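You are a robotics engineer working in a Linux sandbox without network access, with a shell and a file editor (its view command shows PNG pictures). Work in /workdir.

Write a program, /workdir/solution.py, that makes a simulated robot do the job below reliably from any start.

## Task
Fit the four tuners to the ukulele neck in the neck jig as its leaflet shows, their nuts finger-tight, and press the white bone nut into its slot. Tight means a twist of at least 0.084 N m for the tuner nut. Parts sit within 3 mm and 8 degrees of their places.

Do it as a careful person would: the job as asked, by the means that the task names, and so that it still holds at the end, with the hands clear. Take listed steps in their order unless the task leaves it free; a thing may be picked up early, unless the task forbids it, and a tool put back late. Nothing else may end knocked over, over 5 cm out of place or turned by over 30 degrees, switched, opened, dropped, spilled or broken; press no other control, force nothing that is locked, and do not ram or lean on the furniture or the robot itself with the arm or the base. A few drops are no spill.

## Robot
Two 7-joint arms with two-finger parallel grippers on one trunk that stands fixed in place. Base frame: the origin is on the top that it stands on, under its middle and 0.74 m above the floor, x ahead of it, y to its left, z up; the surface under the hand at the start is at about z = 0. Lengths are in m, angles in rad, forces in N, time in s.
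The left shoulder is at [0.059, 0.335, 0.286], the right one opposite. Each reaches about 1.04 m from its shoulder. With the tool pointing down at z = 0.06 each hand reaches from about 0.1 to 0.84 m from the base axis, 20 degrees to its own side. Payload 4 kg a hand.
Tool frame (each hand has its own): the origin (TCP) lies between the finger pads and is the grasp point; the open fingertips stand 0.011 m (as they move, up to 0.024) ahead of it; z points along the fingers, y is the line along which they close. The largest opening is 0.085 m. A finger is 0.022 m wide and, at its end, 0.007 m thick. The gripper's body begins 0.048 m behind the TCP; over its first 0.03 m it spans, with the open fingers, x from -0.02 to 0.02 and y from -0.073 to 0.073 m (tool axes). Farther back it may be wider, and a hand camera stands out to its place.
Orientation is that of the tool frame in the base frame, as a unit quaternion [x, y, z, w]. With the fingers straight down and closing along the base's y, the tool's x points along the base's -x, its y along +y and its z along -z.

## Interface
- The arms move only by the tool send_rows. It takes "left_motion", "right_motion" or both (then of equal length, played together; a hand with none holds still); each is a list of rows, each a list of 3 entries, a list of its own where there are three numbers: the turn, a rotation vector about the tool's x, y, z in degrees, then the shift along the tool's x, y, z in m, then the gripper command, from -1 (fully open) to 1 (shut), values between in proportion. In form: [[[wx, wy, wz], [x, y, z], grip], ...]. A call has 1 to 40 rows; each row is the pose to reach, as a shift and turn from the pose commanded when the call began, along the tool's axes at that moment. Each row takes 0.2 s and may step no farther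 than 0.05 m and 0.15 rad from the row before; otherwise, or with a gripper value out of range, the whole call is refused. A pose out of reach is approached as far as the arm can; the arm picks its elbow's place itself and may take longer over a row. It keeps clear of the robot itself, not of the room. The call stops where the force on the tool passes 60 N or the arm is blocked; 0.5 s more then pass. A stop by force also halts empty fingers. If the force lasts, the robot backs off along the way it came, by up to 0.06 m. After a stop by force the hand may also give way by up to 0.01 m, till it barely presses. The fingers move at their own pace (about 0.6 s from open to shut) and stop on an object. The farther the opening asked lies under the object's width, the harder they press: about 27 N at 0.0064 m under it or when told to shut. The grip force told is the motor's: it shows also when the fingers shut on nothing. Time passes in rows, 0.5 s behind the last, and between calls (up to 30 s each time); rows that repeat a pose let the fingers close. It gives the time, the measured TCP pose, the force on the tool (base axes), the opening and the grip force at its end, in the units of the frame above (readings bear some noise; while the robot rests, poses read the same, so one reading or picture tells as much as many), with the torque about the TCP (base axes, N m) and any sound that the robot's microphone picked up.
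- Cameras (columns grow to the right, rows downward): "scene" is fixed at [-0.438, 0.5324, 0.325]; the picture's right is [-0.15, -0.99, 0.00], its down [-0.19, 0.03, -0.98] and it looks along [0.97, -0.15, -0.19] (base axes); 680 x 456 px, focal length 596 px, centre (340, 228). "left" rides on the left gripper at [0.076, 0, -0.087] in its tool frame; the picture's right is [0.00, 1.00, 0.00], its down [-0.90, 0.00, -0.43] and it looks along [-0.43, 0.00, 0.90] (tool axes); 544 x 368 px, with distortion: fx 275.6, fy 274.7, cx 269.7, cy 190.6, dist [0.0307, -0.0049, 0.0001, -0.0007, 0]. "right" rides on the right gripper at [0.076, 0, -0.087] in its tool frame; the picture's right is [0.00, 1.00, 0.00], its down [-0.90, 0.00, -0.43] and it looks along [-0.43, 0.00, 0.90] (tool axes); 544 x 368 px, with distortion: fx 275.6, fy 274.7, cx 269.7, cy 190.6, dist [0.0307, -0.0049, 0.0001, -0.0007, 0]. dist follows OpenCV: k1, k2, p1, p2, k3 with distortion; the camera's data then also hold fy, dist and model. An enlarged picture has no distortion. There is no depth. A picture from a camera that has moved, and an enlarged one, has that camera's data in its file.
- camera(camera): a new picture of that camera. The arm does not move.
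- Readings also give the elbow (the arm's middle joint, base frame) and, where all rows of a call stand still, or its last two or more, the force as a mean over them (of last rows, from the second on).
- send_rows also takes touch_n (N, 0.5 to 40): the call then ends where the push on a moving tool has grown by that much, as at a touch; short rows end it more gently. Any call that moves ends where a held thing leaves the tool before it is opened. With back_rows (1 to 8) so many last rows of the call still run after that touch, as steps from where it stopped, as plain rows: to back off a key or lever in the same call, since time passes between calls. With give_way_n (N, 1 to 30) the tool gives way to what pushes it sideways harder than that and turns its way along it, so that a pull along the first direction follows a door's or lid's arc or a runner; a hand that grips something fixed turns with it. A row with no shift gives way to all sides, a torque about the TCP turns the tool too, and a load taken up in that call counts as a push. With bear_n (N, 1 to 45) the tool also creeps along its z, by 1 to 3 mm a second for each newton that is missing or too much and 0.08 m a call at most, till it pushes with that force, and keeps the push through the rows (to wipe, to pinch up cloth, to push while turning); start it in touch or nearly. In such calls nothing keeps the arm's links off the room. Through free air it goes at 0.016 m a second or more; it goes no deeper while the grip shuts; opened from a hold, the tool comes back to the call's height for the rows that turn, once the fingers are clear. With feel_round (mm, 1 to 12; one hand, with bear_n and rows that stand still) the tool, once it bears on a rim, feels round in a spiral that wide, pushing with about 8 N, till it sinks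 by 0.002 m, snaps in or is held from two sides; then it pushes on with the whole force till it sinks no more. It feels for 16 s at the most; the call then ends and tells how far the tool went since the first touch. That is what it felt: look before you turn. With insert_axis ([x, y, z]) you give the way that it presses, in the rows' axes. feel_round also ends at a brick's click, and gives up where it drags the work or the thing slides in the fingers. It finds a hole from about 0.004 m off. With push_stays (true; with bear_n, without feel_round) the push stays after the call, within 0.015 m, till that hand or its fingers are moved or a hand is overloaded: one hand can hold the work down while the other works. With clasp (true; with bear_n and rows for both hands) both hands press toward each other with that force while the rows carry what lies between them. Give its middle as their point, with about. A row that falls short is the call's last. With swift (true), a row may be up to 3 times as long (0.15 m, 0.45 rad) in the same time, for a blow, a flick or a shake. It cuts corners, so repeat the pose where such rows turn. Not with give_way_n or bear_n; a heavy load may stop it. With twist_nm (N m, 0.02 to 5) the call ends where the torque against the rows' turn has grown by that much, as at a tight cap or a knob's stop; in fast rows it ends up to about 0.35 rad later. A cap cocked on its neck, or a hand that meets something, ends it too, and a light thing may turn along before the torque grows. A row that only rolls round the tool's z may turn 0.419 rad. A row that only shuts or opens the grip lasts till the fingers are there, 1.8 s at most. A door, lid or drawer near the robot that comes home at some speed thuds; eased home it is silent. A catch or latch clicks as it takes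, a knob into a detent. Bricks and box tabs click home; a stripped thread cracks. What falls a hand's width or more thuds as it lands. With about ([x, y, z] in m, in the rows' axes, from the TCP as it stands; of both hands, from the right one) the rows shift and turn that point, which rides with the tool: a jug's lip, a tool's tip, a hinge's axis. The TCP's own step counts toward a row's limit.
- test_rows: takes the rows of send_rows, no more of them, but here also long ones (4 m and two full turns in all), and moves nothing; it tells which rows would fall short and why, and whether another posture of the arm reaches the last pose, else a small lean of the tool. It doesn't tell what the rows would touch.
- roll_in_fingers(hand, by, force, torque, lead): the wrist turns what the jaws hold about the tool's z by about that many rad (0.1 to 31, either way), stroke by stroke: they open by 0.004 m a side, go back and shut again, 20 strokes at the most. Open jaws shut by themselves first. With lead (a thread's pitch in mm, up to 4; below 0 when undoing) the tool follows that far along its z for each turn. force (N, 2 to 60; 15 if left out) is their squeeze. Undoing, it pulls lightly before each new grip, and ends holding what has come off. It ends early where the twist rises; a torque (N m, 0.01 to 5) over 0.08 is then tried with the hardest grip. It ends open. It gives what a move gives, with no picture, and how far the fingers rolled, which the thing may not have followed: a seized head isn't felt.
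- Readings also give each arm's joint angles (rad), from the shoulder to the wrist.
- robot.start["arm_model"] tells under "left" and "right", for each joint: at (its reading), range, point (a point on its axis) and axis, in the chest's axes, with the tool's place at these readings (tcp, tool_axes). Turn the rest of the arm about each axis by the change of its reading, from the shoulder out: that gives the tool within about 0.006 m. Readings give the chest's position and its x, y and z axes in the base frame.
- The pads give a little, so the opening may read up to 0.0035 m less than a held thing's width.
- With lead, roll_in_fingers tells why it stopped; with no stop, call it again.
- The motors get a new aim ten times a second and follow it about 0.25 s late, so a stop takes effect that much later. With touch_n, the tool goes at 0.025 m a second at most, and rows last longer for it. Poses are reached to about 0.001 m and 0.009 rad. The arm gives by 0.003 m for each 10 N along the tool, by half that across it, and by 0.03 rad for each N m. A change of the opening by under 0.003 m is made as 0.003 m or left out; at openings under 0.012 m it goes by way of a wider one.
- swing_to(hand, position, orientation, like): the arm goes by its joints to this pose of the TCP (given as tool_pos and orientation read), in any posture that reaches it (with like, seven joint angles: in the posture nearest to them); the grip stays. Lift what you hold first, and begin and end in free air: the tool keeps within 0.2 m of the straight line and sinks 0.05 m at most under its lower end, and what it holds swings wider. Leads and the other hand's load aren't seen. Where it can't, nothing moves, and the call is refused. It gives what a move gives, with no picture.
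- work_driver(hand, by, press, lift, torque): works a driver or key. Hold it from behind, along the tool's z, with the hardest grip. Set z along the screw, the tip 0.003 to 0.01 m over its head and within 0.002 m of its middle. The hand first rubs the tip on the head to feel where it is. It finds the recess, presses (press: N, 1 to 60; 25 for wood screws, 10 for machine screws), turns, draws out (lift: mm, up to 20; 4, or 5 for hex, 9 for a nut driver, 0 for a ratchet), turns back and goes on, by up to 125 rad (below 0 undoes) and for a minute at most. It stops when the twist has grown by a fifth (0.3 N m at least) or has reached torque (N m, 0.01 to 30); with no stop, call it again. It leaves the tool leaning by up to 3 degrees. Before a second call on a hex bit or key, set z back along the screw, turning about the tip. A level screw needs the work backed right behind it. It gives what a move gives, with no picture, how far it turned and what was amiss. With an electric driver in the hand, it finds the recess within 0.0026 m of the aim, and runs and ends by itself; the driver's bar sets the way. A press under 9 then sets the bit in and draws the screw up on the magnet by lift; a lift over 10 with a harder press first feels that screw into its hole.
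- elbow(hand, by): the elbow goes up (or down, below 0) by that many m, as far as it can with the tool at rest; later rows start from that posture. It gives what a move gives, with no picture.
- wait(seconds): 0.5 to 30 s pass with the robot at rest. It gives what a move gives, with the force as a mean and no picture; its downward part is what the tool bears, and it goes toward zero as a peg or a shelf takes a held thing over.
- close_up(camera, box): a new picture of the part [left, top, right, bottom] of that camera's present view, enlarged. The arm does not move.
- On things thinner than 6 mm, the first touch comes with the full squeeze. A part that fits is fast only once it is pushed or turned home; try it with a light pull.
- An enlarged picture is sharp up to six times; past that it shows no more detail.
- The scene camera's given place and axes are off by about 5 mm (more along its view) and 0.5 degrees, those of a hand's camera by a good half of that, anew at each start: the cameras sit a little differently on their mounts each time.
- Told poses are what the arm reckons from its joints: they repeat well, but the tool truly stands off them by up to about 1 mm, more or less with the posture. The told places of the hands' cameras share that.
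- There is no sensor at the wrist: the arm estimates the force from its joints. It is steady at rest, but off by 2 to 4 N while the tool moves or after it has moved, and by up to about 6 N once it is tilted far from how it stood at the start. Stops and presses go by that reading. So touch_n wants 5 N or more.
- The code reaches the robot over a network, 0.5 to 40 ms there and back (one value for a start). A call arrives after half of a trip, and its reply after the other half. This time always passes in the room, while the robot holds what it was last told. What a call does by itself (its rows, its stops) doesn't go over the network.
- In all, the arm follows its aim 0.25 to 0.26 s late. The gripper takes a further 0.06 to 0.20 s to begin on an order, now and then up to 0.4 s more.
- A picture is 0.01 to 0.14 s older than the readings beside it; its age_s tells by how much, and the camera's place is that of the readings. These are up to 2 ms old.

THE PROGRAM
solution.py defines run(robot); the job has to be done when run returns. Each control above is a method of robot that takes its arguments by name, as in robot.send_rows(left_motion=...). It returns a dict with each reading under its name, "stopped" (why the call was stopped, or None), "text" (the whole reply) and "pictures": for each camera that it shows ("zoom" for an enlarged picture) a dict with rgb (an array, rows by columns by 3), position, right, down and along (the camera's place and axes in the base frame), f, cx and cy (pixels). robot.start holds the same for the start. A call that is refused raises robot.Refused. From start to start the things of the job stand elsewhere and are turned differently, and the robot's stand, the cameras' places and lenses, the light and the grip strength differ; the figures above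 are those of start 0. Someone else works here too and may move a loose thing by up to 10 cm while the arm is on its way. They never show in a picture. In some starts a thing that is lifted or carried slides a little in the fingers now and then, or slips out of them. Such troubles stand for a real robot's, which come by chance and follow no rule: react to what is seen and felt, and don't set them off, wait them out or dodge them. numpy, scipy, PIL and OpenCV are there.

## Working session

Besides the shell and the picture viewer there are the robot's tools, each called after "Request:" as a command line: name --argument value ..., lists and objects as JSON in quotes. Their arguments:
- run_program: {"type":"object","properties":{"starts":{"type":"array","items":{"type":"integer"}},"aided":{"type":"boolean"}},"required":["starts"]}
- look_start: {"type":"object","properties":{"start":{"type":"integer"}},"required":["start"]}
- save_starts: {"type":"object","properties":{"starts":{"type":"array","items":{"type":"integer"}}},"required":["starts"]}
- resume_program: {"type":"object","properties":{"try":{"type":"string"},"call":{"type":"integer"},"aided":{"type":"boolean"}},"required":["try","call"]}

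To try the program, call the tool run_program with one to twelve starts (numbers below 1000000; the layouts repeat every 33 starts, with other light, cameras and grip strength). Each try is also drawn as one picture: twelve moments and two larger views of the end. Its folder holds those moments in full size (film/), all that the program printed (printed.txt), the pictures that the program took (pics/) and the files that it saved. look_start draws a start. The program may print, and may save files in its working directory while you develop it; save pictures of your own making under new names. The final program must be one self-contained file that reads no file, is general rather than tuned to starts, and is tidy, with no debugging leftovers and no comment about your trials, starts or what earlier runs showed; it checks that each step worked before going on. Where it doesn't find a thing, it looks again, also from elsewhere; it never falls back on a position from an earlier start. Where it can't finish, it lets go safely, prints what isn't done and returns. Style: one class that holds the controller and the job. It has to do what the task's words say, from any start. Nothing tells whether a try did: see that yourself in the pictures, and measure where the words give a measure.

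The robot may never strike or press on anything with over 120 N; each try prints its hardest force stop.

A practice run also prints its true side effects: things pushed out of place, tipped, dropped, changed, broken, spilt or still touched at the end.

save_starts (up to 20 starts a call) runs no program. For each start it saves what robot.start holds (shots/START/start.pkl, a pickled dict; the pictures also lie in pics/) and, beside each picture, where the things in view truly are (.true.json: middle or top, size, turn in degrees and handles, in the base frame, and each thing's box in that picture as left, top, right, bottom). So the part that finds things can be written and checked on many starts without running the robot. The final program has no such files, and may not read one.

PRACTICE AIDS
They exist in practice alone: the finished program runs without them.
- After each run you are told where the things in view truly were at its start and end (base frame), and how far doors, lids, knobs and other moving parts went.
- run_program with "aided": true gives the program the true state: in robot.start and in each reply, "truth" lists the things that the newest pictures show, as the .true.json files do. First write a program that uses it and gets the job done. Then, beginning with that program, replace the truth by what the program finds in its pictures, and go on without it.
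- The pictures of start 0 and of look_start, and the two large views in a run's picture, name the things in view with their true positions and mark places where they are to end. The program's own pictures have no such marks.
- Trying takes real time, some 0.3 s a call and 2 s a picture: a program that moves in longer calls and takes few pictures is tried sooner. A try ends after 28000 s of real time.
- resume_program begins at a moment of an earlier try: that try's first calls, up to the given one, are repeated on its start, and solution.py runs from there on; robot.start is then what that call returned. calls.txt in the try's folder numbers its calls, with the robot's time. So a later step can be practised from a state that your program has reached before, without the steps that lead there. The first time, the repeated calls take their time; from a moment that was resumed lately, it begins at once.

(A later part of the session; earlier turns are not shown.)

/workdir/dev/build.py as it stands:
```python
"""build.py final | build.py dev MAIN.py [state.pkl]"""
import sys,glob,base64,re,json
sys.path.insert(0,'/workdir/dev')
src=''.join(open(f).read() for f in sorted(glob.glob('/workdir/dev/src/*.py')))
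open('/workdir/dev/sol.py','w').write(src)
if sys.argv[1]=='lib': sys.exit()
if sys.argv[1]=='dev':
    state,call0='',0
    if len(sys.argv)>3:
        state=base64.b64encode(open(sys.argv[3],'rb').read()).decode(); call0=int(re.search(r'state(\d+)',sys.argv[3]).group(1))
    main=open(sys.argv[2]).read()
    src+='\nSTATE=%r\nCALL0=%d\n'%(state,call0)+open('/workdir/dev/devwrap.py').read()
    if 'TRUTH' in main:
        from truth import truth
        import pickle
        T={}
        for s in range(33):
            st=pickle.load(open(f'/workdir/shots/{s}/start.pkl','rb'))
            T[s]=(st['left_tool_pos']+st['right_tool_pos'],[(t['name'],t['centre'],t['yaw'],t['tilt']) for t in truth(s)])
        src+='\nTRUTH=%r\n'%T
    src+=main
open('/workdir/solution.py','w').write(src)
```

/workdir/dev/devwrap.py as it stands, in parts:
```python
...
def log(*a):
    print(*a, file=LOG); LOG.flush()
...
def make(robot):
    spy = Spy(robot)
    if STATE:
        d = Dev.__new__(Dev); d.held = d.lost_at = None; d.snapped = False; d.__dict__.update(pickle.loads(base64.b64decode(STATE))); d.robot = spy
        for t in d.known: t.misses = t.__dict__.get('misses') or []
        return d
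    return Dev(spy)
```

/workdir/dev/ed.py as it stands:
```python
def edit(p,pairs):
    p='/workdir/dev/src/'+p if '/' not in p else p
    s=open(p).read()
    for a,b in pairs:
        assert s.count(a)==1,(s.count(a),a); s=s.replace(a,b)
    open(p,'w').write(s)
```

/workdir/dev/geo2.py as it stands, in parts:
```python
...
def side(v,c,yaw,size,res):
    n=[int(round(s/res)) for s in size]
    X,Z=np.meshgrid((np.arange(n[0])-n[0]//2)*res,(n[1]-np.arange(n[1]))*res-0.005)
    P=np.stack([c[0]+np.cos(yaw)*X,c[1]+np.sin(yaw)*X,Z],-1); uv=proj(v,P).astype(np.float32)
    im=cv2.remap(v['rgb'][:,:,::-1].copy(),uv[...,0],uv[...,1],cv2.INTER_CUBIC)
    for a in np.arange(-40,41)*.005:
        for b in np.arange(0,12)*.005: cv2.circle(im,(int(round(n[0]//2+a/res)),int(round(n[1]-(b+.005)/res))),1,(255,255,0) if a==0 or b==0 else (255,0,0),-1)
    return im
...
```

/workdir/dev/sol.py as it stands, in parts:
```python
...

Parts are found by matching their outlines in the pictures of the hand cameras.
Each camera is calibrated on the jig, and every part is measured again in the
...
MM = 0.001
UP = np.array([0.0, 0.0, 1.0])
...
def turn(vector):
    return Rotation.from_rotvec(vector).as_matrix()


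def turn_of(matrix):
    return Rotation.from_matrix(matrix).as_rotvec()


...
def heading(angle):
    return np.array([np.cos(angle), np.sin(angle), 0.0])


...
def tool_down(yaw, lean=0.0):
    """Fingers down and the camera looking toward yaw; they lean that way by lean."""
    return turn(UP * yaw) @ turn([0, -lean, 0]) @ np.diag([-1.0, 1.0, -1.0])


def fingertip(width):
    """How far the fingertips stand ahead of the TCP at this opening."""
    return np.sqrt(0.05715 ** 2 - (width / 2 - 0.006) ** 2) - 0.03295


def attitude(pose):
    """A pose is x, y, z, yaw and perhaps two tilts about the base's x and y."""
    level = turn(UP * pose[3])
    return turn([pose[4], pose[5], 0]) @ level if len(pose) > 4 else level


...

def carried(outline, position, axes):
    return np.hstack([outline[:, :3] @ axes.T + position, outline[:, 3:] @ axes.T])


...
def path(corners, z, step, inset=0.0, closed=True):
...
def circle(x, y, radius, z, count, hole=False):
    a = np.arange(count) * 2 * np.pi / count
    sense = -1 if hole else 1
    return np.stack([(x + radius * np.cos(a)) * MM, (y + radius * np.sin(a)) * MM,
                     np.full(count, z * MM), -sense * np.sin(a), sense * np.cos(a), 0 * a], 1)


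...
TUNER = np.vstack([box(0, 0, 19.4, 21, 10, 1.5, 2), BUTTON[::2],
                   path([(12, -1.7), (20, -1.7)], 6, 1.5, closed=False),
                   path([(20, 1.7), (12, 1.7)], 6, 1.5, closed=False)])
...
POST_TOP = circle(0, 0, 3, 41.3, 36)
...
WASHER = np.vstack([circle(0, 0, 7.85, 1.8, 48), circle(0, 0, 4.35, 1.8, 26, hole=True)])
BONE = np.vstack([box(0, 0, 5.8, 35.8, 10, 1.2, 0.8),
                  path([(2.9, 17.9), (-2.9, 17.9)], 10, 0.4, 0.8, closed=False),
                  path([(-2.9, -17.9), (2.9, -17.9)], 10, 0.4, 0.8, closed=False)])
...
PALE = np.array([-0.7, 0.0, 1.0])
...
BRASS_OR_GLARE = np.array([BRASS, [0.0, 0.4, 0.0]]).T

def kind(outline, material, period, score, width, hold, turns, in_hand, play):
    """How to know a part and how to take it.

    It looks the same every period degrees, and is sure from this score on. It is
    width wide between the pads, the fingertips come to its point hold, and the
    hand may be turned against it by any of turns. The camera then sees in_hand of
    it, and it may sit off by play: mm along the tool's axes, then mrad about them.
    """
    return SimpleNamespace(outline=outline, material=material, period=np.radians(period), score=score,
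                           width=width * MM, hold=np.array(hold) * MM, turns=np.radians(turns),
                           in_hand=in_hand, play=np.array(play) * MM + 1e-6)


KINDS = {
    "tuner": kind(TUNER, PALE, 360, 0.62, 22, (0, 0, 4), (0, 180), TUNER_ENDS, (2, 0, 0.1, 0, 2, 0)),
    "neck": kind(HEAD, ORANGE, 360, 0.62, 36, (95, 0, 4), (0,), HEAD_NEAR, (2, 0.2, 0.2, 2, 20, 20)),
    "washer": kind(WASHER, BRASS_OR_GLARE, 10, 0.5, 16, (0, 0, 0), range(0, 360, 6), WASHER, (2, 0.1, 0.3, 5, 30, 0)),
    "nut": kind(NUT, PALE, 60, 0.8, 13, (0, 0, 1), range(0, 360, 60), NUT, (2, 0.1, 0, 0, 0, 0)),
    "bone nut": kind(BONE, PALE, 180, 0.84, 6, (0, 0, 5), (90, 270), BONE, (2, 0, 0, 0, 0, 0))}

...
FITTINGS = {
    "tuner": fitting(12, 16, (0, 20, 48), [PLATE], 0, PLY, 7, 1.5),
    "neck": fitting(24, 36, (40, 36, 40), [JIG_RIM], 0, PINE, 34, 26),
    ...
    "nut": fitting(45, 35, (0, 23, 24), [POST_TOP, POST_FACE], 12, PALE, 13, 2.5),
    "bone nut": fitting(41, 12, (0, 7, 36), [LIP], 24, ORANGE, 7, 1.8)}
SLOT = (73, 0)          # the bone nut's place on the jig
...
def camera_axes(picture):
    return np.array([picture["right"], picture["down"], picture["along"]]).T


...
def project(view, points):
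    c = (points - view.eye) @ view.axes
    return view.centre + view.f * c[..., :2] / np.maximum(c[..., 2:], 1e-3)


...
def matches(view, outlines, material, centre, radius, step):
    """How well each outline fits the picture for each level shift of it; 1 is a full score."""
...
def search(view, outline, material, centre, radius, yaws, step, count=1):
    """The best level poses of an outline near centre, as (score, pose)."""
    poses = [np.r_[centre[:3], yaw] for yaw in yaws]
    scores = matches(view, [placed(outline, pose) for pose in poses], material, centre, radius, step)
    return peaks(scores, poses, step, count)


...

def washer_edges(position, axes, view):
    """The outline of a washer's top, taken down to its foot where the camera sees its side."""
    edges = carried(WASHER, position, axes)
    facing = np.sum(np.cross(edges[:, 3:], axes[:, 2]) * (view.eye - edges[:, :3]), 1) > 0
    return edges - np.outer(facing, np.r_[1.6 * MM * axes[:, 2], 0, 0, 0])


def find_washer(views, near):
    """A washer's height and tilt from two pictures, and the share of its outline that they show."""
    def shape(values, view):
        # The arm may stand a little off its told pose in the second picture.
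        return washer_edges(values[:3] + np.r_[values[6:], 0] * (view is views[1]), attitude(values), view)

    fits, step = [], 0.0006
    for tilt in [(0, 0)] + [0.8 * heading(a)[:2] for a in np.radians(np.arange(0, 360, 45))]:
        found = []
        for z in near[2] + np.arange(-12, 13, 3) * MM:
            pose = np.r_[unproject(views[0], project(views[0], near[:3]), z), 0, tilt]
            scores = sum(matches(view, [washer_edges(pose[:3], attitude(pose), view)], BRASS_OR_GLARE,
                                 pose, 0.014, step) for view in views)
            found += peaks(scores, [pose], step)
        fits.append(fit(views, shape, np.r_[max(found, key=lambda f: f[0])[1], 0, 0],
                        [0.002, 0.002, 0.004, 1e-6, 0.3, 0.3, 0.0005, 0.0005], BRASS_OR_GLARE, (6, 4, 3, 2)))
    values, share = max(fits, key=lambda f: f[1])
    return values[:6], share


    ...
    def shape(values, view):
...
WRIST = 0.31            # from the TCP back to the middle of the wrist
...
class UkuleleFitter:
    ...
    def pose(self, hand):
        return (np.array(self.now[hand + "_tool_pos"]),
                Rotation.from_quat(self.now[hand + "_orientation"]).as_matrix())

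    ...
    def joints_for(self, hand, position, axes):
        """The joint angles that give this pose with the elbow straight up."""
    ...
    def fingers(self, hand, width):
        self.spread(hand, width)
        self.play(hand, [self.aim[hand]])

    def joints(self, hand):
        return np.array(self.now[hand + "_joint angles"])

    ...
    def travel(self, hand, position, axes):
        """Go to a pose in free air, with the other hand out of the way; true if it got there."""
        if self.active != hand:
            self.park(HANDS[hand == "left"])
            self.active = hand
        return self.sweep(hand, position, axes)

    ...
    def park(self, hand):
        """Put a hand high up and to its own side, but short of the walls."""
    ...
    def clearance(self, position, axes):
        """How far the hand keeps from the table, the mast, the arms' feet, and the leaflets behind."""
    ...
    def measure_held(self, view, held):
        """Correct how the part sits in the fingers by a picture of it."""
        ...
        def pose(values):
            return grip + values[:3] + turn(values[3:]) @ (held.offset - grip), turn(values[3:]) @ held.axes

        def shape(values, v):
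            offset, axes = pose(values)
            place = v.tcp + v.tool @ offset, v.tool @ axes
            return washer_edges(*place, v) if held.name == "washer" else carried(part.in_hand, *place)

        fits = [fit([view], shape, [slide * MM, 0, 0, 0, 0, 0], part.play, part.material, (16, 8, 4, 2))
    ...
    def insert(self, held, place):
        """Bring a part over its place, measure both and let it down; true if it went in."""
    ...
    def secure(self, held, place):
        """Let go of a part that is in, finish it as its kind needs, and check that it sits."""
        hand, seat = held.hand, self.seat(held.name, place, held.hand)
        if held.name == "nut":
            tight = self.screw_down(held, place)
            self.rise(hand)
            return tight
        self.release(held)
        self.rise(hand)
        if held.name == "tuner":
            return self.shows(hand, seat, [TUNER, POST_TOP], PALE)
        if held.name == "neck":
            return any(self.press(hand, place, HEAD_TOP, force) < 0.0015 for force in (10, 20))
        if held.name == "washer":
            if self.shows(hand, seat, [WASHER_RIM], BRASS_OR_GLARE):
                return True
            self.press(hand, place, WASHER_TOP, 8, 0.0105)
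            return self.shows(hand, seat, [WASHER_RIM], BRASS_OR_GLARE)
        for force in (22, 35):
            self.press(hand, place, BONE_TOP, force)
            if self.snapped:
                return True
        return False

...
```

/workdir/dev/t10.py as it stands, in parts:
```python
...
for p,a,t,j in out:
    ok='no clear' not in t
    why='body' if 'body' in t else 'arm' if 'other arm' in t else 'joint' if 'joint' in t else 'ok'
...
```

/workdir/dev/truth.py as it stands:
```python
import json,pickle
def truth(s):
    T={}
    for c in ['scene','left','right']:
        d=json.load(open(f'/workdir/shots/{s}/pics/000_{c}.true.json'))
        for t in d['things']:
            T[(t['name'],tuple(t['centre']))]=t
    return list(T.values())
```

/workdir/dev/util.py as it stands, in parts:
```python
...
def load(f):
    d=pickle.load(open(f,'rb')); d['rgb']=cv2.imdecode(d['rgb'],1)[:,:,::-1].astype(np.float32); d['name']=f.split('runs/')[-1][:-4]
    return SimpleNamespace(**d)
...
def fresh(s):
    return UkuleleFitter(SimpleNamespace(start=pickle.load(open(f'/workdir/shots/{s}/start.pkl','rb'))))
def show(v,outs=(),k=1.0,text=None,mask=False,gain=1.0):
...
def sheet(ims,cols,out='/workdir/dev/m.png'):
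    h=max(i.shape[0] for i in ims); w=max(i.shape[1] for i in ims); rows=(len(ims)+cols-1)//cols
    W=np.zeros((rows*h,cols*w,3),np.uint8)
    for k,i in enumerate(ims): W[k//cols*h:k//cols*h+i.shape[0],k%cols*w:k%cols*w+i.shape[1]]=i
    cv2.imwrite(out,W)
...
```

View /workdir/dev/m.png

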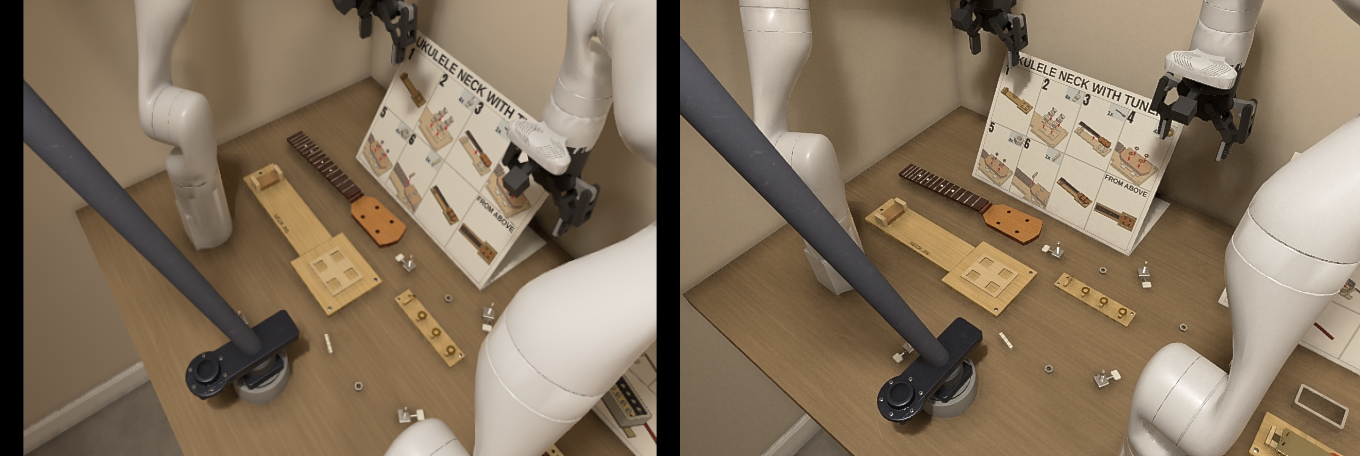

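```bash
cd /workdir; cat > dev/t12.py <<'E'
import sys; sys.path.insert(0,'dev')
from util import *
ims=[]
for s in range(33):
    p=pickle.load(open(f'shots/{s}/start.pkl','rb'))['pictures']['scene']
    v=SimpleNamespace(rgb=p['rgb'].astype(np.float32),eye=np.array(p['position']),axes=camera_axes(p),f=p['f'],centre=np.array([p['cx'],p['cy']]),size=p['rgb'].shape[1::-1])
    c=project(v,np.array([0,0,0.1])); d=(np.array([0,0,0.1])-v.eye)@v.axes[:,2]
    if d>0.1 and 40<c[0]<640 and 40<c[1]<420:
        axis=np.array([[0,0,z,0,0,0] for z in np.arange(0,0.41,0.05)])
        rings=np.vstack([circle(0,0,50,0,40)])
        xs=np.array([[x,0,0,0,0,0] for x in (-0.1,0.1,0.11)])
        im=show(v,[axis,rings,xs],k=2,text='')
        h=int(0.17*v.f/d*2); x,y=(c*2).astype(int)
        im=cv2.copyMakeBorder(im,600,600,600,600,0)[600+y-h:600+y+h,600+x-h:600+x+h]
        im=cv2.resize(im,(420,420)); cv2.putText(im,'%d %s'%(s,v.eye.round(2)),(3,13),0,0.42,(0,255,255),1); ims.append(im); print(s,v.eye.round(2))
sheet(ims[:6],3)
E
python3 dev/t12.py
```

```text
1 [-0.03 -0.75  0.49]
2 [-0.29 -1.01  0.36]
4 [ 0.06 -0.72  0.51]
5 [-0.07 -0.43  0.91]
6 [-0.03  0.01  1.02]
7 [-0.04 -0.84  0.34]
9 [-0.13 -0.33  0.84]
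11 [-0.34 -0.37  0.73]
12 [-0.23 -0.53  0.79]
14 [-0.25 -0.35  0.81]
15 [0.   0.19 1.03]
16 [ 0.04 -0.94  0.44]
17 [ 0.03 -0.79  0.39]
19 [0.02 0.19 1.07]
20 [-0.87  0.18  1.17]
21 [ 0.09 -0.78  0.52]
22 [-0.17 -0.47  0.62]
23 [-0.26 -0.47  1.19]
25 [ 0.05 -0.05  1.05]
26 [-0.01 -0.8   0.5 ]
28 [ 0.16 -0.76  0.44]
29 [ 0.06 -0.04  1.02]
30 [ 0.07 -0.43  0.92]
31 [ 0.04 -0.88  0.33]
32 [ 0.06 -0.79  0.64]
```

View /workdir/dev/m.png

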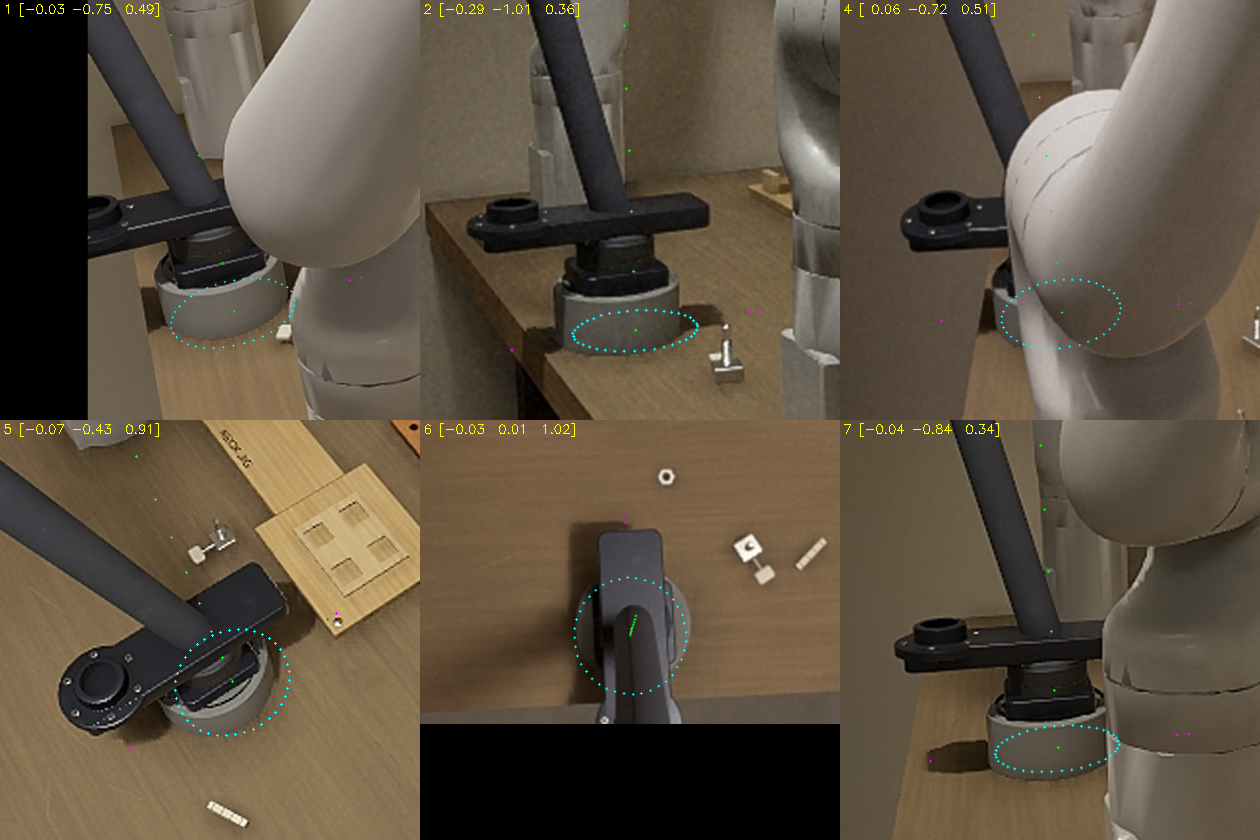

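```bash
cd /workdir; cat > dev/m8.py <<'E'
def run(robot):
    d = make(robot); d.jig = np.array([0.3196, 0.0903, -0.0004, 1.5713]); h = 'left'
    d.park('right'); d.active = 'left'; d.fingers(h, 0.03)
    d.travel(h, np.array([0.0, 0.17, 0.15]), tool_down(0.0))
    rng = np.random.default_rng(0); out = []
    for k in range(1100):
        r, b = rng.uniform(0.05, 0.17), rng.uniform(-0.6, 3.4)
        yaw = rng.uniform(-np.pi, np.pi); lean = rng.uniform(-0.4, 0.4); cant = rng.choice([0, 0.09, -0.09]); z = rng.choice([0.026, 0.06, 0.092, 0.15, 0.25])
        p = np.array([*(r * heading(b) - [0.02, 0, 0])[:2], z]); a = tool_down(yaw, lean) @ turn([cant, 0, 0])
        if np.linalg.norm(p - WRIST * a[:, 2] - d.shoulder[h]) < 0.26: continue
        start, tool = d.aim[h]
        o = robot.test_rows(left_motion=[[np.degrees(turn_of(tool.T @ a)).tolist(), (tool.T @ (p - start)).tolist(), d.grip[h]]])
        out.append((p, a, o['text'], d.joints_for(h, p, a)))
    pickle.dump((out, d.joints('right')), open('tests.pkl', 'wb'))
E
python3 dev/build.py dev dev/m8.py
```

```text
(no output)
```

Request:
run_program --starts '[14]'

```text
start 14: the program ran to its end; ended at 25 s after 948 calls; force stops 0; side effects: none; picture: runs/025_start14/film.png
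truly, at the start (base frame, m): ukulele neck middle [0.356, 0.265, 0.011], turned -86.0 degrees; ukulele tuner middle [0.005, 0.104, 0.021], turned 85.0 degrees; brass tuner washer middle [0.311, -0.038, 0.012], turned -82.0 degrees; ukulele tuner middle [0.349, 0.029, 0.021], turned 5.0 degrees; brass tuner washer middle [0.3, -0.08, 0.015], turned -90.0 degrees; ukulele tuner middle [0.4, -0.154, 0.021], turned 131.0 degrees; brass tuner washer middle [0.3, -0.12, 0.015], turned -90.0 degrees; ukulele tuner middle [0.173, -0.204, 0.021], turned -120.0 degrees; brass tuner washer middle [0.3, -0.16, 0.015], turned -90.0 degrees; tuner nut middle [0.369, -0.078, 0.003], turned -139.0 degrees; tuner nut middle [0.129, -0.115, 0.003], turned 116.0 degrees; tuner nut middle [0.342, -0.262, 0.003], turned 128.0 degrees; white bone nut middle [0.127, -0.024, 0.005], turned 162.0 degrees; tuner leaflet middle [0.529, 0.11, 0.133], turned -90.0 degrees; cream slug coil middle [0.325, -0.39, 0.006], turned -90.0 degrees; pickup leaflet middle [0.529, -0.5, 0.133], turned -90.0 degrees
truly, at the end (base frame, m): ukulele neck middle [0.356, 0.265, 0.011], turned -86.0 degrees; ukulele tuner middle [0.005, 0.104, 0.021], turned 85.0 degrees; ukulele tuner middle [0.349, 0.029, 0.021], turned 5.0 degrees; brass tuner washer middle [0.3, -0.08, 0.015], turned -90.0 degrees; ukulele tuner middle [0.4, -0.154, 0.021], turned 131.0 degrees; brass tuner washer middle [0.3, -0.12, 0.015], turned -90.0 degrees; ukulele tuner middle [0.173, -0.204, 0.021], turned -120.0 degrees; brass tuner washer middle [0.3, -0.16, 0.015], turned -90.0 degrees; tuner nut middle [0.369, -0.078, 0.003], turned -139.0 degrees; tuner nut middle [0.129, -0.115, 0.003], turned 116.0 degrees; tuner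 nut middle [0.342, -0.262, 0.003], turned 128.0 degrees; white bone nut middle [0.127, -0.024, 0.005], turned 162.0 degrees; tuner leaflet middle [0.529, 0.11, 0.133], turned -90.0 degrees; pickup leaflet middle [0.529, -0.5, 0.133], turned -90.0 degrees
```

```bash
cd /workdir; cat > dev/t13.py <<'E'
import sys; sys.path.insert(0,'dev')
from util import *
from collections import Counter
out,q=pickle.load(open('/workdir/runs/025_start14/tests.pkl','rb'))
print(Counter(re.sub(r'[\d.]+','#',t)[:230] for p,a,t,j in out).most_common(8))
u=fresh(14); u.jig=np.array([0.3196, 0.0903, -0.0004, 1.5713])
R=[(p,a,'no clear' not in t) for p,a,t,j in out if 'joint' not in t or 'no clear' not in t]
y=np.array([r[2] for r in R]); P=np.array([r[0] for r in R]); A=np.array([r[1] for r in R])
print(len(y),y.mean())
m=np.array([u.clearance(p,a) for p,a,_ in R]); print('old wrong',np.sum((m>0)&~y),np.sum((m<=0)&y))
B=np.array([[0.08, 0, -0.1, 0.035], [0, 0.04, -0.06, 0.025], [0, -0.04, -0.06, 0.025],[0, 0, -0.16, 0.045],[0,0,-0.24,0.045],[0,0,-0.31,0.045],[0,0,0,0.02]])
def seg(Q,a,b):
    t=np.clip((Q-a)@(b-a)/((b-a)@(b-a)),0,1); return np.linalg.norm(Q-a-t[...,None]*(b-a),axis=-1)
def model(v):
    Q=P[:,None]+np.einsum('nij,kj->nki',A,B[:,:3])
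    d=np.min([seg(Q,np.array([v[0],0,0]),np.array([v[0],0,v[1]]))-v[2], seg(Q,np.array([v[3],0,v[9]]),np.array([v[4],0,v[9]]))-v[5], seg(Q,np.array([v[6],0,0.1]),np.array([v[6]+v[7]*0.6,0,0.7]))-v[8]],0)
    return (d-B[:,3]).min(1)
def loss(v): return np.sum(np.logaddexp(0,-np.where(y,1,-1)*model(v)/0.004))
for v0 in ([-0.01,0.04,0.05,-0.11,0.04,0.03,-0.01,-0.3,0.02,0.095],[0,0.1,0.05,-0.03,0.03,0.02,-0.01,-0.2,0.03,0.095]):
    r=optimize.minimize(loss,v0,method='Powell'); m=model(r.x); print(r.x,r.fun,np.sum((m>0)&~y),np.sum((m<=0)&y))
    print('wrong',sorted((round(a*1000),int(b)) for a,b in zip(m,y) if (a>0)!=b))
E
python3 dev/t13.py
```

```text
[('every row is in reach', 478), ("left hand would fall short: row # (row #: the arm would meet the robot's body; short by # m and # rad; no clear posture reaches the last pose from here)", 110), ("left hand would fall short: row # (row #: the arm would meet the robot's body; short by # m and # rad; another posture of the arm reaches the last pose)", 102), ("left hand would fall short: row # (row #: the arm would meet the robot's body; short by # m and # rad; no clear posture reaches the last pose from here; it does with the tool turned by [-#, -#, #] rad about the base axes)", 63), ("left hand would fall short: row # (row #: the arm would meet the robot's body; short by # m and # rad; no clear posture reaches the last pose from here; it does with the tool turned by [-#, -#, -#] rad about the base axes)", 43), ("left hand would fall short: row # (row #: the arm would meet the robot's body; short by # m and # rad; no clear posture reaches the last pose from here; it does with the tool turned by [#, -#, -#] rad about the base axes)", 37), ("left hand would fall short: row # (row #: the arm would meet the robot's body; short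 by # m and # rad; no clear posture reaches the last pose from here; it does with the tool turned by [#, -#, #] rad about the base axes)", 30), ("left hand would fall short: row # (row #: the arm would meet the robot's body; short by # m and # rad; no clear posture reaches the last pose from here; it does with the tool turned by [-#, #, #] rad about the base axes)", 29)]
940 0.6191489361702127
old wrong 116 129
[ 0.0023  0.0399  0.0562 -0.0121 -0.0091  0.0256 -0.0098 -0.2541  0.0152  0.0977] 109.24913626549498 20 24
wrong [(-16, 1), (-12, 1), (-12, 1), (-9, 1), (-8, 1), (-8, 1), (-7, 1), (-7, 1), (-7, 1), (-7, 1), (-5, 1), (-4, 1), (-4, 1), (-4, 1), (-4, 1), (-4, 1), (-2, 1), (-2, 1), (-2, 1), (-2, 1), (-1, 1), (-1, 1), (0, 0), (0, 0), (0, 0), (0, 1), (0, 1), (1, 0), (1, 0), (1, 0), (2, 0), (3, 0), (4, 0), (4, 0), (4, 0), (5, 0), (5, 0), (6, 0), (9, 0), (9, 0), (9, 0), (10, 0), (14, 0), (16, 0)]
[  2.5879   0.1    -16.9296   0.0013   0.0013   0.0575  -0.0096  -0.2559   0.0154   0.0399] 111.31250739576355 19 25
wrong [(-16, 1), (-13, 1), (-12, 1), (-10, 1), (-9, 1), (-8, 1), (-8, 1), (-8, 1), (-7, 1), (-7, 1), (-5, 1), (-4, 1), (-4, 1), (-4, 1), (-4, 1), (-4, 1), (-4, 1), (-3, 1), (-2, 1), (-2, 1), (-2, 1), (-1, 1), (-1, 1), (-1, 1), (-1, 1), (0, 0), (0, 0), (0, 0), (1, 0), (1, 0), (2, 0), (3, 0), (4, 0), (4, 0), (4, 0), (5, 0), (5, 0), (6, 0), (9, 0), (9, 0), (9, 0), (10, 0), (14, 0), (16, 0)]
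```

```bash
cd /workdir; for s in 35 37 40 45 47 48 53 58; do echo "== $s"; sed -n '/before bone/,$p' runs/024_start$s/log.txt | grep "^held\|^short\|^felt\|^pressed\|_insert\|truth.*bone" | sed -E "s/\{'name.*rel tcp//" | cut -c1-100 | head -14 | tr '\n' ';' | tr -s ' '; echo; done
```

```text
== 35
 truth [-1.5715 -1.9215 86.6987]; truth [-1.299 -0.5026 25.2 ];#280 picture v0280_insert;held bone nut 0.51 [ 1.0989 -0. 0. -0. 0. 0. ];short bone nut [ 0.249 -0.1256 1.8773];felt [ 0.449 -2.6256 1.8773]; truth [-1.1991 -0.2521 24.8949];#287 picture v0287_insert;held bone nut 0.52 [-0.0069 -0. 0. -0. 0. -0. ];short bone nut [ 0.6753 -0.2955 1.8758];felt [-0.5247 3.3045 1.7758];pressed -0.0072169101422853155 True;
== 37
 truth [ 0.1146 0.1735 87.2009]; truth [-0.0999 -0.095 23.6998];#393 picture v0393_insert;held bone nut 0.7 [4.9652 0. 0. 0. 0. 0. ];short bone nut [ 0.8676 -0.5058 -0.7465];pressed -0.23142005802286036 False;pressed -0.531420058022869 False; truth [-0.6037 -0.4471 87.2003]; truth [ 0.051 -0.2002 24.3002];#428 picture v0428_insert;held bone nut 0.39 [1.6946 0. 0. 0. 0. 0. ];short bone nut [0.048 0.2131 0.5532];pressed -0.33142005802286323 False;pressed -0.8314200580228637 False;
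== 40
 truth [ 1.1238 0.1651 87.0977]; truth [-1.2479 -0.0025 23.7977];#287 picture v0287_insert;held bone nut 0.7 [4.7993 0. 0. 0. 0. 0. ];short bone nut [ 0.6298 0.0149 -0.7521];pressed -0.23529285407590528 False;pressed -0.43529285407589713 False; truth [-1.0437 1.023 86.7995]; truth [-1.3028 0.446 23.1009];#322 picture v0322_insert;held bone nut 0.7 [4.6561 0. 0. 0. 0. 0. ];short bone nut [ 0.2665 -0.4891 -0.3519];pressed -0.23529285407590528 False;pressed -0.23529285407590528 False;
== 45
 truth [ 0.696 1.1662 86.9016]; truth [ 0.7998 0.0528 23.9999];#332 picture v0332_insert;held bone nut 0.55 [ 0.3415 -0. 0. -0. 0. -0. ];short bone nut [-0.6395 -0.1351 0.6556];pressed -0.12874577061766646 True;
== 47

== 48
 truth [-0.2227 0.1771 87.2001]; truth [ 0.248 0.0476 23.9995];#284 picture v0284_insert;held bone nut 0.59 [ 0.6389 0. -0. 0. -0. 0. ];short bone nut [-0.4333 0.1453 0.2606];pressed -0.1235179807016068 True;
== 53

== 58
 truth [ 0.0993 -0.4371 86.5014]; truth [-0.7492 -0.4971 23.5986];#283 picture v0283_insert;held bone nut 0.64 [ 4.7136 -0. 0. -0. 0. -0. ];short bone nut [ 0.1616 -0.6589 -1.1078];pressed -0.4916686777524798 False;pressed -0.5916686777524827 False; truth [-1.4746 -0.094 87.2972]; truth [-0.4985 0.2086 23.601 ];#318 picture v0318_insert;held bone nut 0.5 [0.6694 0. 0. 0. 0. 0. ];short bone nut [ 0.2533 -0.2577 0.6919];pressed -0.19166867775248508 True;
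```

```bash
cd /workdir; cat > dev/t14.py <<'E'
import sys; sys.path.insert(0,'dev')
from util import *
ims=[]
fs=['35/v0280','37/v0393','37/v0428','40/v0287','45/v0332','58/v0283']
for f in fs:
    v=load(f'runs/024_start{f}_insert.pkl')
    t=[t for t in v.truth if 'bone' in t['name']][0]; c=np.array(t['centre'])
    ax=v.tool@turn([np.pi,0,0])@turn(UP*np.pi/2)
    E=carried(BONE,c-0.005*UP,ax)
    px=project(v,E[:,:3]); im=show(v,[E[::4]],k=1.0); ims.append(im)
sheet(ims,3)
E
python3 dev/t14.py
```

```text
(no output)
```

View /workdir/dev/m.png

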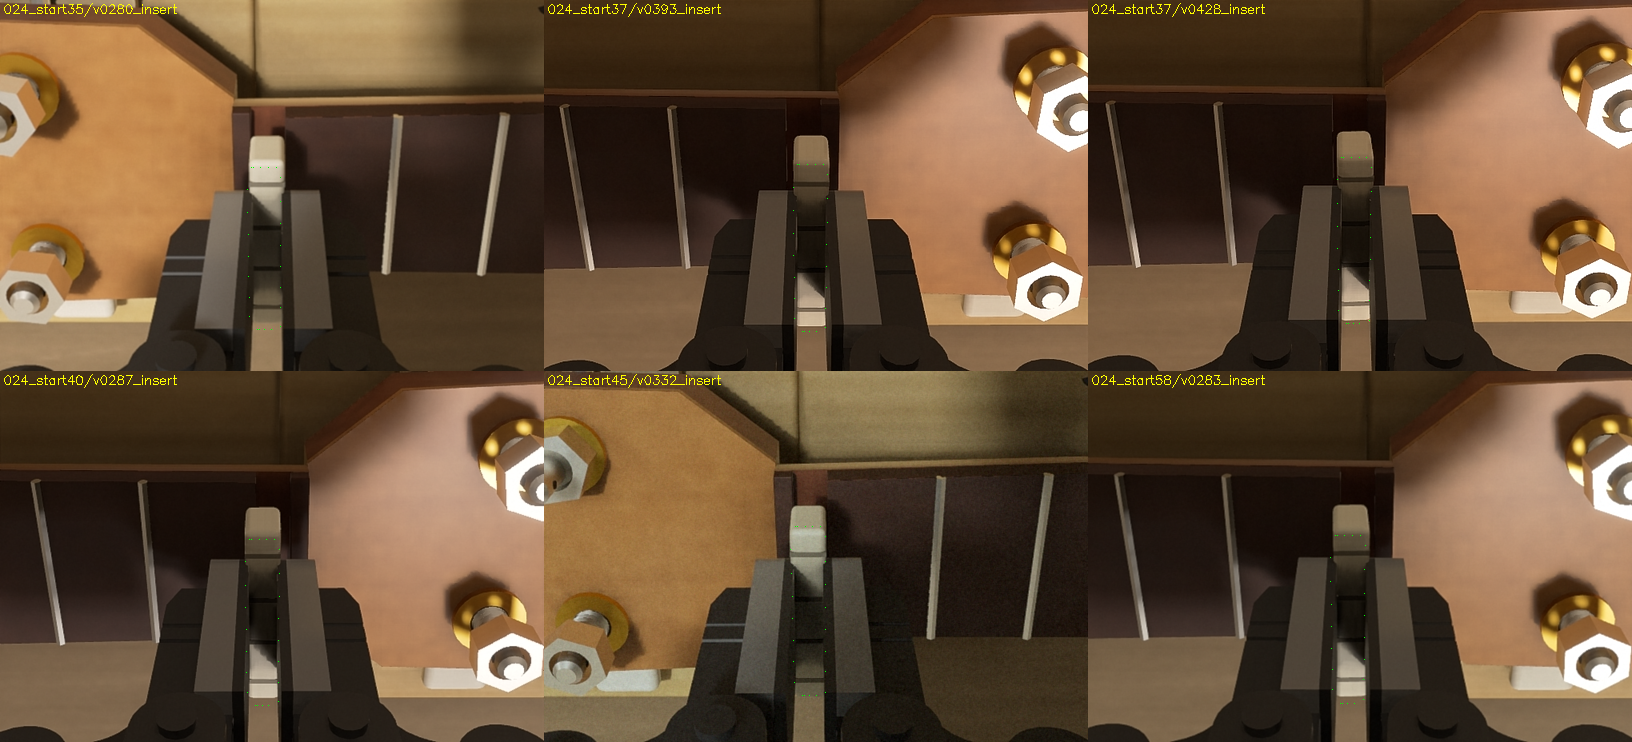

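```bash
cd /workdir; cat > /tmp/e.py <<'E'
import sys; sys.path.insert(0,'dev')
from ed import edit
edit('a_vision.py',[
('''def washer_edges(position, axes, view):
    """The outline of a washer's top, taken down to its foot where the camera sees its side."""
    edges = carried(WASHER, position, axes)
    facing = np.sum(np.cross(edges[:, 3:], axes[:, 2]) * (view.eye - edges[:, :3]), 1) > 0
    return edges - np.outer(facing, np.r_[1.6 * MM * axes[:, 2], 0, 0, 0])
''','''def as_seen(part, position, axes, view):
    """A part's outline, taken down its side where that faces the camera."""
    edges = carried(part.in_hand, position, axes)
    facing = np.sum(np.cross(edges[:, 3:], axes[:, 2]) * (view.eye - edges[:, :3]), 1) > 0
    return edges - np.outer(facing, np.r_[part.side * axes[:, 2], 0, 0, 0])
'''),
('''    def shape(values, view):
        # The arm may stand a little off its told pose in the second picture.
        return washer_edges(values[:3] + np.r_[values[6:], 0] * (view is views[1]), attitude(values), view)
''','''    def shape(values, view):
        # The arm may stand a little off its told pose in the second picture.
        position = values[:3] + np.r_[values[6:], 0] * (view is views[1])
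        return as_seen(KINDS["washer"], position, attitude(values), view)
'''),
("matches(view, [washer_edges(pose[:3], attitude(pose), view)], BRASS_OR_GLARE,","matches(view, [shape(np.r_[pose, 0, 0], view)], BRASS_OR_GLARE,"),
("def kind(outline, material, period, score, width, hold, turns, in_hand, play):","def kind(outline, material, period, score, width, hold, turns, in_hand, play, side=0):"),
("    it, and it may sit off by play: mm along the tool's axes, then mrad about them.\n","    it, and it may sit off by play: mm along the tool's axes, then mrad about them.\n    So much of its side looks just like its top.\n"),
("play=np.array(play) * MM + 1e-6)","play=np.array(play) * MM + 1e-6, side=side * MM)"),
("WASHER, (2, 0.1, 0.3, 5, 30, 0)),","WASHER,\n                   (2, 0.1, 0.3, 5, 30, 0), side=1.6),"),
("BONE, (2, 0, 0, 0, 0, 0))}","BONE, (2, 0, 0, 0, 0, 0), side=9.7)}"),
("PLY, 7, 1.5)","PLY, 7, 2.3)"),("ORANGE, 7, 1.8)","ORANGE, 7, 2.4)"),
])
edit('c_fetch.py',[
('''            place = v.tcp + v.tool @ offset, v.tool @ axes
            return washer_edges(*place, v) if held.name == "washer" else carried(part.in_hand, *place)
''','''            return as_seen(part, v.tcp + v.tool @ offset, v.tool @ axes, v)
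''')])
edit('d_job.py',[("[TUNER, POST_TOP], PALE)","[TUNER], PALE)")])
E
python3 /tmp/e.py; cat > dev/t15.py <<'E'
import sys; sys.path.insert(0,'dev')
from util import *
import sol; sol.log=lambda *a: print(*a,end=' ')
u=fresh(0)
for f in sorted(glob.glob('runs/024_*/v*_insert.pkl')):
    v=load(f)
    if not 0.004<v.width<0.008: continue
    t=[t for t in v.truth if 'bone' in t['name']][0]; c=np.array(t['centre']); rel=(c-v.tcp)@v.tool
    axes=turn([np.pi,0,0])@turn(UP*np.pi/2)
    held=SimpleNamespace(name='bone nut',axes=axes,offset=np.array([0,0,fingertip(0.006)+0.005]))
    u.measure_held(v,held); print(v.name,'true',(rel*1000).round(1))
E
python3 dev/t15.py
```

```text
held bone nut 0.45 [ 0.1929 -0.      0.     -0.      0.      0.    ] 024_start35/v0280_insert true [-1.3 -0.5 25.2]
held bone nut 0.48 [ 0.1948 -0.      0.     -0.      0.     -0.    ] 024_start35/v0287_insert true [-1.2 -0.3 24.9]
held bone nut 0.46 [ 0.1942 -0.      0.      0.      0.      0.    ] 024_start37/v0393_insert true [-0.1 -0.1 23.7]
held bone nut 0.38 [0.0835 0.     0.     0.     0.     0.    ] 024_start37/v0428_insert true [ 0.1 -0.2 24.3]
held bone nut 0.41 [-0.1865 -0.      0.     -0.      0.      0.    ] 024_start37/v0463_insert true [-0.5 -0.2 24.3]
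held bone nut 0.44 [-0.2027  0.     -0.      0.      0.      0.    ] 024_start37/v0498_insert true [ 0.2 -0.4 23.8]
held bone nut 0.42 [0.0646 0.     0.     0.     0.     0.    ] 024_start37/v0533_insert true [-0.5 -0.4 24.6]
held bone nut 0.47 [-0.3437  0.      0.      0.      0.      0.    ] 024_start40/v0287_insert true [-1.2 -0.  23.8]
held bone nut 0.48 [-0.5914  0.      0.      0.      0.      0.    ] 024_start40/v0322_insert true [-1.3  0.4 23.1]
held bone nut 0.6 [-0.7418  0.      0.      0.      0.      0.    ] 024_start40/v0357_insert true [-1.7  0.6 23.6]
held bone nut 0.43 [0.3206 0.     0.     0.     0.     0.    ] 024_start40/v0392_insert true [-1.  -0.2 25.7]
held bone nut 0.49 [-0.3509 -0.      0.     -0.      0.     -0.    ] 024_start45/v0332_insert true [ 0.8  0.1 24. ]
held bone nut 0.59 [ 0.021  0.     0.     0.     0.    -0.   ] 024_start48/v0284_insert true [ 0.2  0.  24. ]
held bone nut 0.4 [-0.1294 -0.      0.     -0.      0.     -0.    ] 024_start58/v0283_insert true [-0.7 -0.5 23.6]
held bone nut 0.49 [-0.3645  0.      0.      0.      0.      0.    ] 024_start58/v0318_insert true [-0.5  0.2 23.6]
```

```bash
cd /workdir; cat > dev/t15.py <<'E'
import sys; sys.path.insert(0,'dev')
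from util import *
import sol; sol.log=lambda *a: None
u=fresh(0)
for f in sorted(glob.glob('runs/024_*/v*_insert.pkl')):
    v=load(f)
    if not 0.004<v.width<0.008: continue
    out=[]
    for dx in (-7,-4,-2,0,2,4,7):
        axes=turn([np.pi,0,0])@turn(UP*np.pi/2)
        held=SimpleNamespace(name='bone nut',axes=axes,offset=np.array([dx*MM,0,fingertip(0.006)+0.005]))
        u.measure_held(v,held); out.append(held.offset[0]*1000)
    print(v.name,np.round(out,1))
E
python3 dev/t15.py
```

```text
024_start35/v0280_insert [-10.5  -4.7   0.2   0.2   0.2   5.7   5.7]
024_start35/v0287_insert [-10.6  -4.7   0.2   0.2   0.2   5.6   7.6]
024_start37/v0393_insert [-10.4 -10.4   0.2   0.2   5.2   8.8   5.2]
024_start37/v0428_insert [-10.5   0.1   0.1   0.1   5.4   5.4   5.4]
024_start37/v0463_insert [-10.8 -10.8  -0.2  -0.2  -0.2   6.9   6.9]
024_start37/v0498_insert [-10.9 -10.9  -0.2  -0.2  -0.2   6.7   8.5]
024_start37/v0533_insert [-10.5 -10.5   0.1   0.1   5.3   5.3   5.3]
024_start40/v0287_insert [-11.  -11.   -0.4  -0.3   4.7   4.7   6.2]
024_start40/v0322_insert [-11.3 -11.3  -0.6  -0.6   4.3   4.3   7.8]
024_start40/v0357_insert [-11.5  -0.7  -0.7  -0.7  -0.7   4.1   4.1]
024_start40/v0392_insert [-10.1 -10.1 -10.1   0.3   0.3   8.5   5.9]
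024_start45/v0332_insert [-11.   -5.   -0.4  -0.4  -0.4   4.8   7.8]
024_start48/v0284_insert [-10.9   0.    0.    0.    0.    0.    7.9]
024_start58/v0283_insert [-10.6 -10.6  -0.1  -0.1   4.9   4.9   4.9]
024_start58/v0318_insert [-10.9  -0.4  -0.4  -0.4  -0.4   4.7   4.7]
```

```bash
cd /workdir; cat > dev/t16.py <<'E'
import sys,re,glob,numpy as np
np.set_printoptions(suppress=True,precision=1,linewidth=200)
key={'tuner':'ukulele tuner','nut':'tuner nut','washer':'washer','bone nut':'bone','neck':'neck'}
for f in sorted(glob.glob(sys.argv[1]+'/log.txt')):
    L=open(f).read().split('\n'); out=[]; name=None
    for i,l in enumerate(L):
        m=re.match(r'grasp (\w+) ([a-z ]+) \[.*offset \[(.*)\]',l)
        if m: name=m.group(2); off=np.array(m.group(3).split(),float); first=True
        if '_insert' in l and first:
            first=False; c=[]
            for k in range(i-1,i-12,-1):
                if not L[k].startswith('   truth'): break
                if key[name] in L[k]: c.append((np.array(re.search(r'rel tcp \[(.*)\]',L[k]).group(1).split(),float),re.search(r"'tilt': (\d+)",L[k]).group(1)))
            if c:
                r,tilt=min(c,key=lambda x:x[0][2]); h={'tuner':21,'nut':3,'washer':1,'bone nut':5,'neck':11}[name]
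                out.append('%s %.0f/%.0f/t%s'%(name[:2],(r[0]-off[0]) if name not in('tuner','neck') else 0,r[2]+h-off[2],tilt))
    print(f.split('/')[1][4:],' '.join(out))
E
python3 dev/t16.py 'runs/024_*'
```

```text
start35 tu 0/0/t0 tu 0/1/t0 tu 0/-1/t1 tu 0/-0/t0 ne 0/-0/t0 wa -1/-0/t0 wa -1/-0/t1 wa -1/-0/t0 wa -1/-1/t1 nu 1/0/t0 nu 1/-1/t1 nu 1/-1/t0 nu 0/-1/t0 bo -1/1/t0
start37 tu 0/-0/t0 tu 0/-0/t0 tu 0/0/t0 tu 0/1/t0 tu 0/-0/t0 ne 0/-0/t0 wa -1/1/t0 wa -0/-0/t1 wa -0/0/t1 wa 1/0/t0 nu -1/-1/t1 nu -1/-0/t0 nu -1/-1/t0 nu 0/0/t0 bo -0/-0/t0 bo 0/0/t2 bo -0/0/t2 bo 0/-0/t0 bo -0/0/t0
start40 tu 0/-0/t1 tu 0/1/t0 tu 0/0/t4 tu 0/4/t5 ne 0/0/t5 wa -0/0/t0 wa -0/-0/t1 wa 0/-0/t1 wa -1/0/t0 nu -0/1/t0 nu -1/-1/t0 nu -0/-0/t0 nu -0/-0/t0 bo -1/-0/t0 bo -1/-1/t2 bo -2/-1/t0 bo -1/2/t0
start45 tu 0/0/t1 tu 0/-0/t1 tu 0/-0/t0 tu 0/2/t0 ne 0/0/t0 wa 2/1/t0 wa 1/-1/t0 wa 0/-0/t1 wa 0/0/t0 nu 0/-1/t0 nu -1/-1/t0 nu -1/-1/t0 nu -1/0/t0 bo 1/-0/t0
start47 tu 0/-1/t0 tu 0/0/t0 tu 0/-2/t5 tu 0/2/t5 ne 0/0/t0 wa 1/-1/t9 wa -0/2/t0 wa 0/-0/t0 wa -0/0/t1 nu 0/-0/t0 nu 0/0/t0 nu -0/1/t1
start48 tu 0/1/t0 tu 0/-0/t0 tu 0/0/t1 tu 0/0/t5 ne 0/0/t0 wa -0/0/t1 wa -0/0/t1 wa 1/-0/t1 wa -3/-1/t2 nu 0/0/t0 nu -0/0/t0 nu 0/0/t0 nu -0/-0/t0 bo 0/-0/t0
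start49 tu 0/-0/t0 tu 0/-0/t0 tu 0/-0/t1 tu 0/1/t0 ne 0/0/t0 wa -1/-0/t1 wa -1/-0/t1 wa 0/-0/t1 wa 1/0/t1 nu 1/0/t0 nu 0/-1/t0 nu 1/0/t1 nu 0/-1/t0
start53 tu 0/-0/t0 tu 0/-0/t0 tu 0/0/t0 tu 0/-3/t0 tu 0/-1/t0 ne 0/14/t0 wa 0/0/t11 wa 0/-0/t0 wa -0/0/t1 wa 0/0/t0 nu 1/-0/t0 nu 0/-0/t0 nu 1/0/t0
start55 tu 0/-0/t0 tu 0/-0/t0 tu 0/-0/t0
start58 tu 0/0/t0 tu 0/-0/t0 tu 0/-1/t1 tu 0/-0/t0 ne 0/1/t0 wa 1/-3/t19 wa 1/0/t1 wa -1/-0/t1 wa 1/-0/t0 nu -0/-0/t0 nu 0/0/t0 nu -0/-1/t0 nu -0/-1/t0 bo -1/-1/t2 bo -0/-1/t2
start64 tu 0/-1/t0 tu 0/3/t1 tu 0/-0/t0
start65 tu 0/-1/t0 tu 0/-1/t0 tu 0/-0/t1 tu 0/-2/t0 tu 0/-3/t0 tu 0/-3/t0 tu 0/-2/t0 tu 0/-3/t0
```

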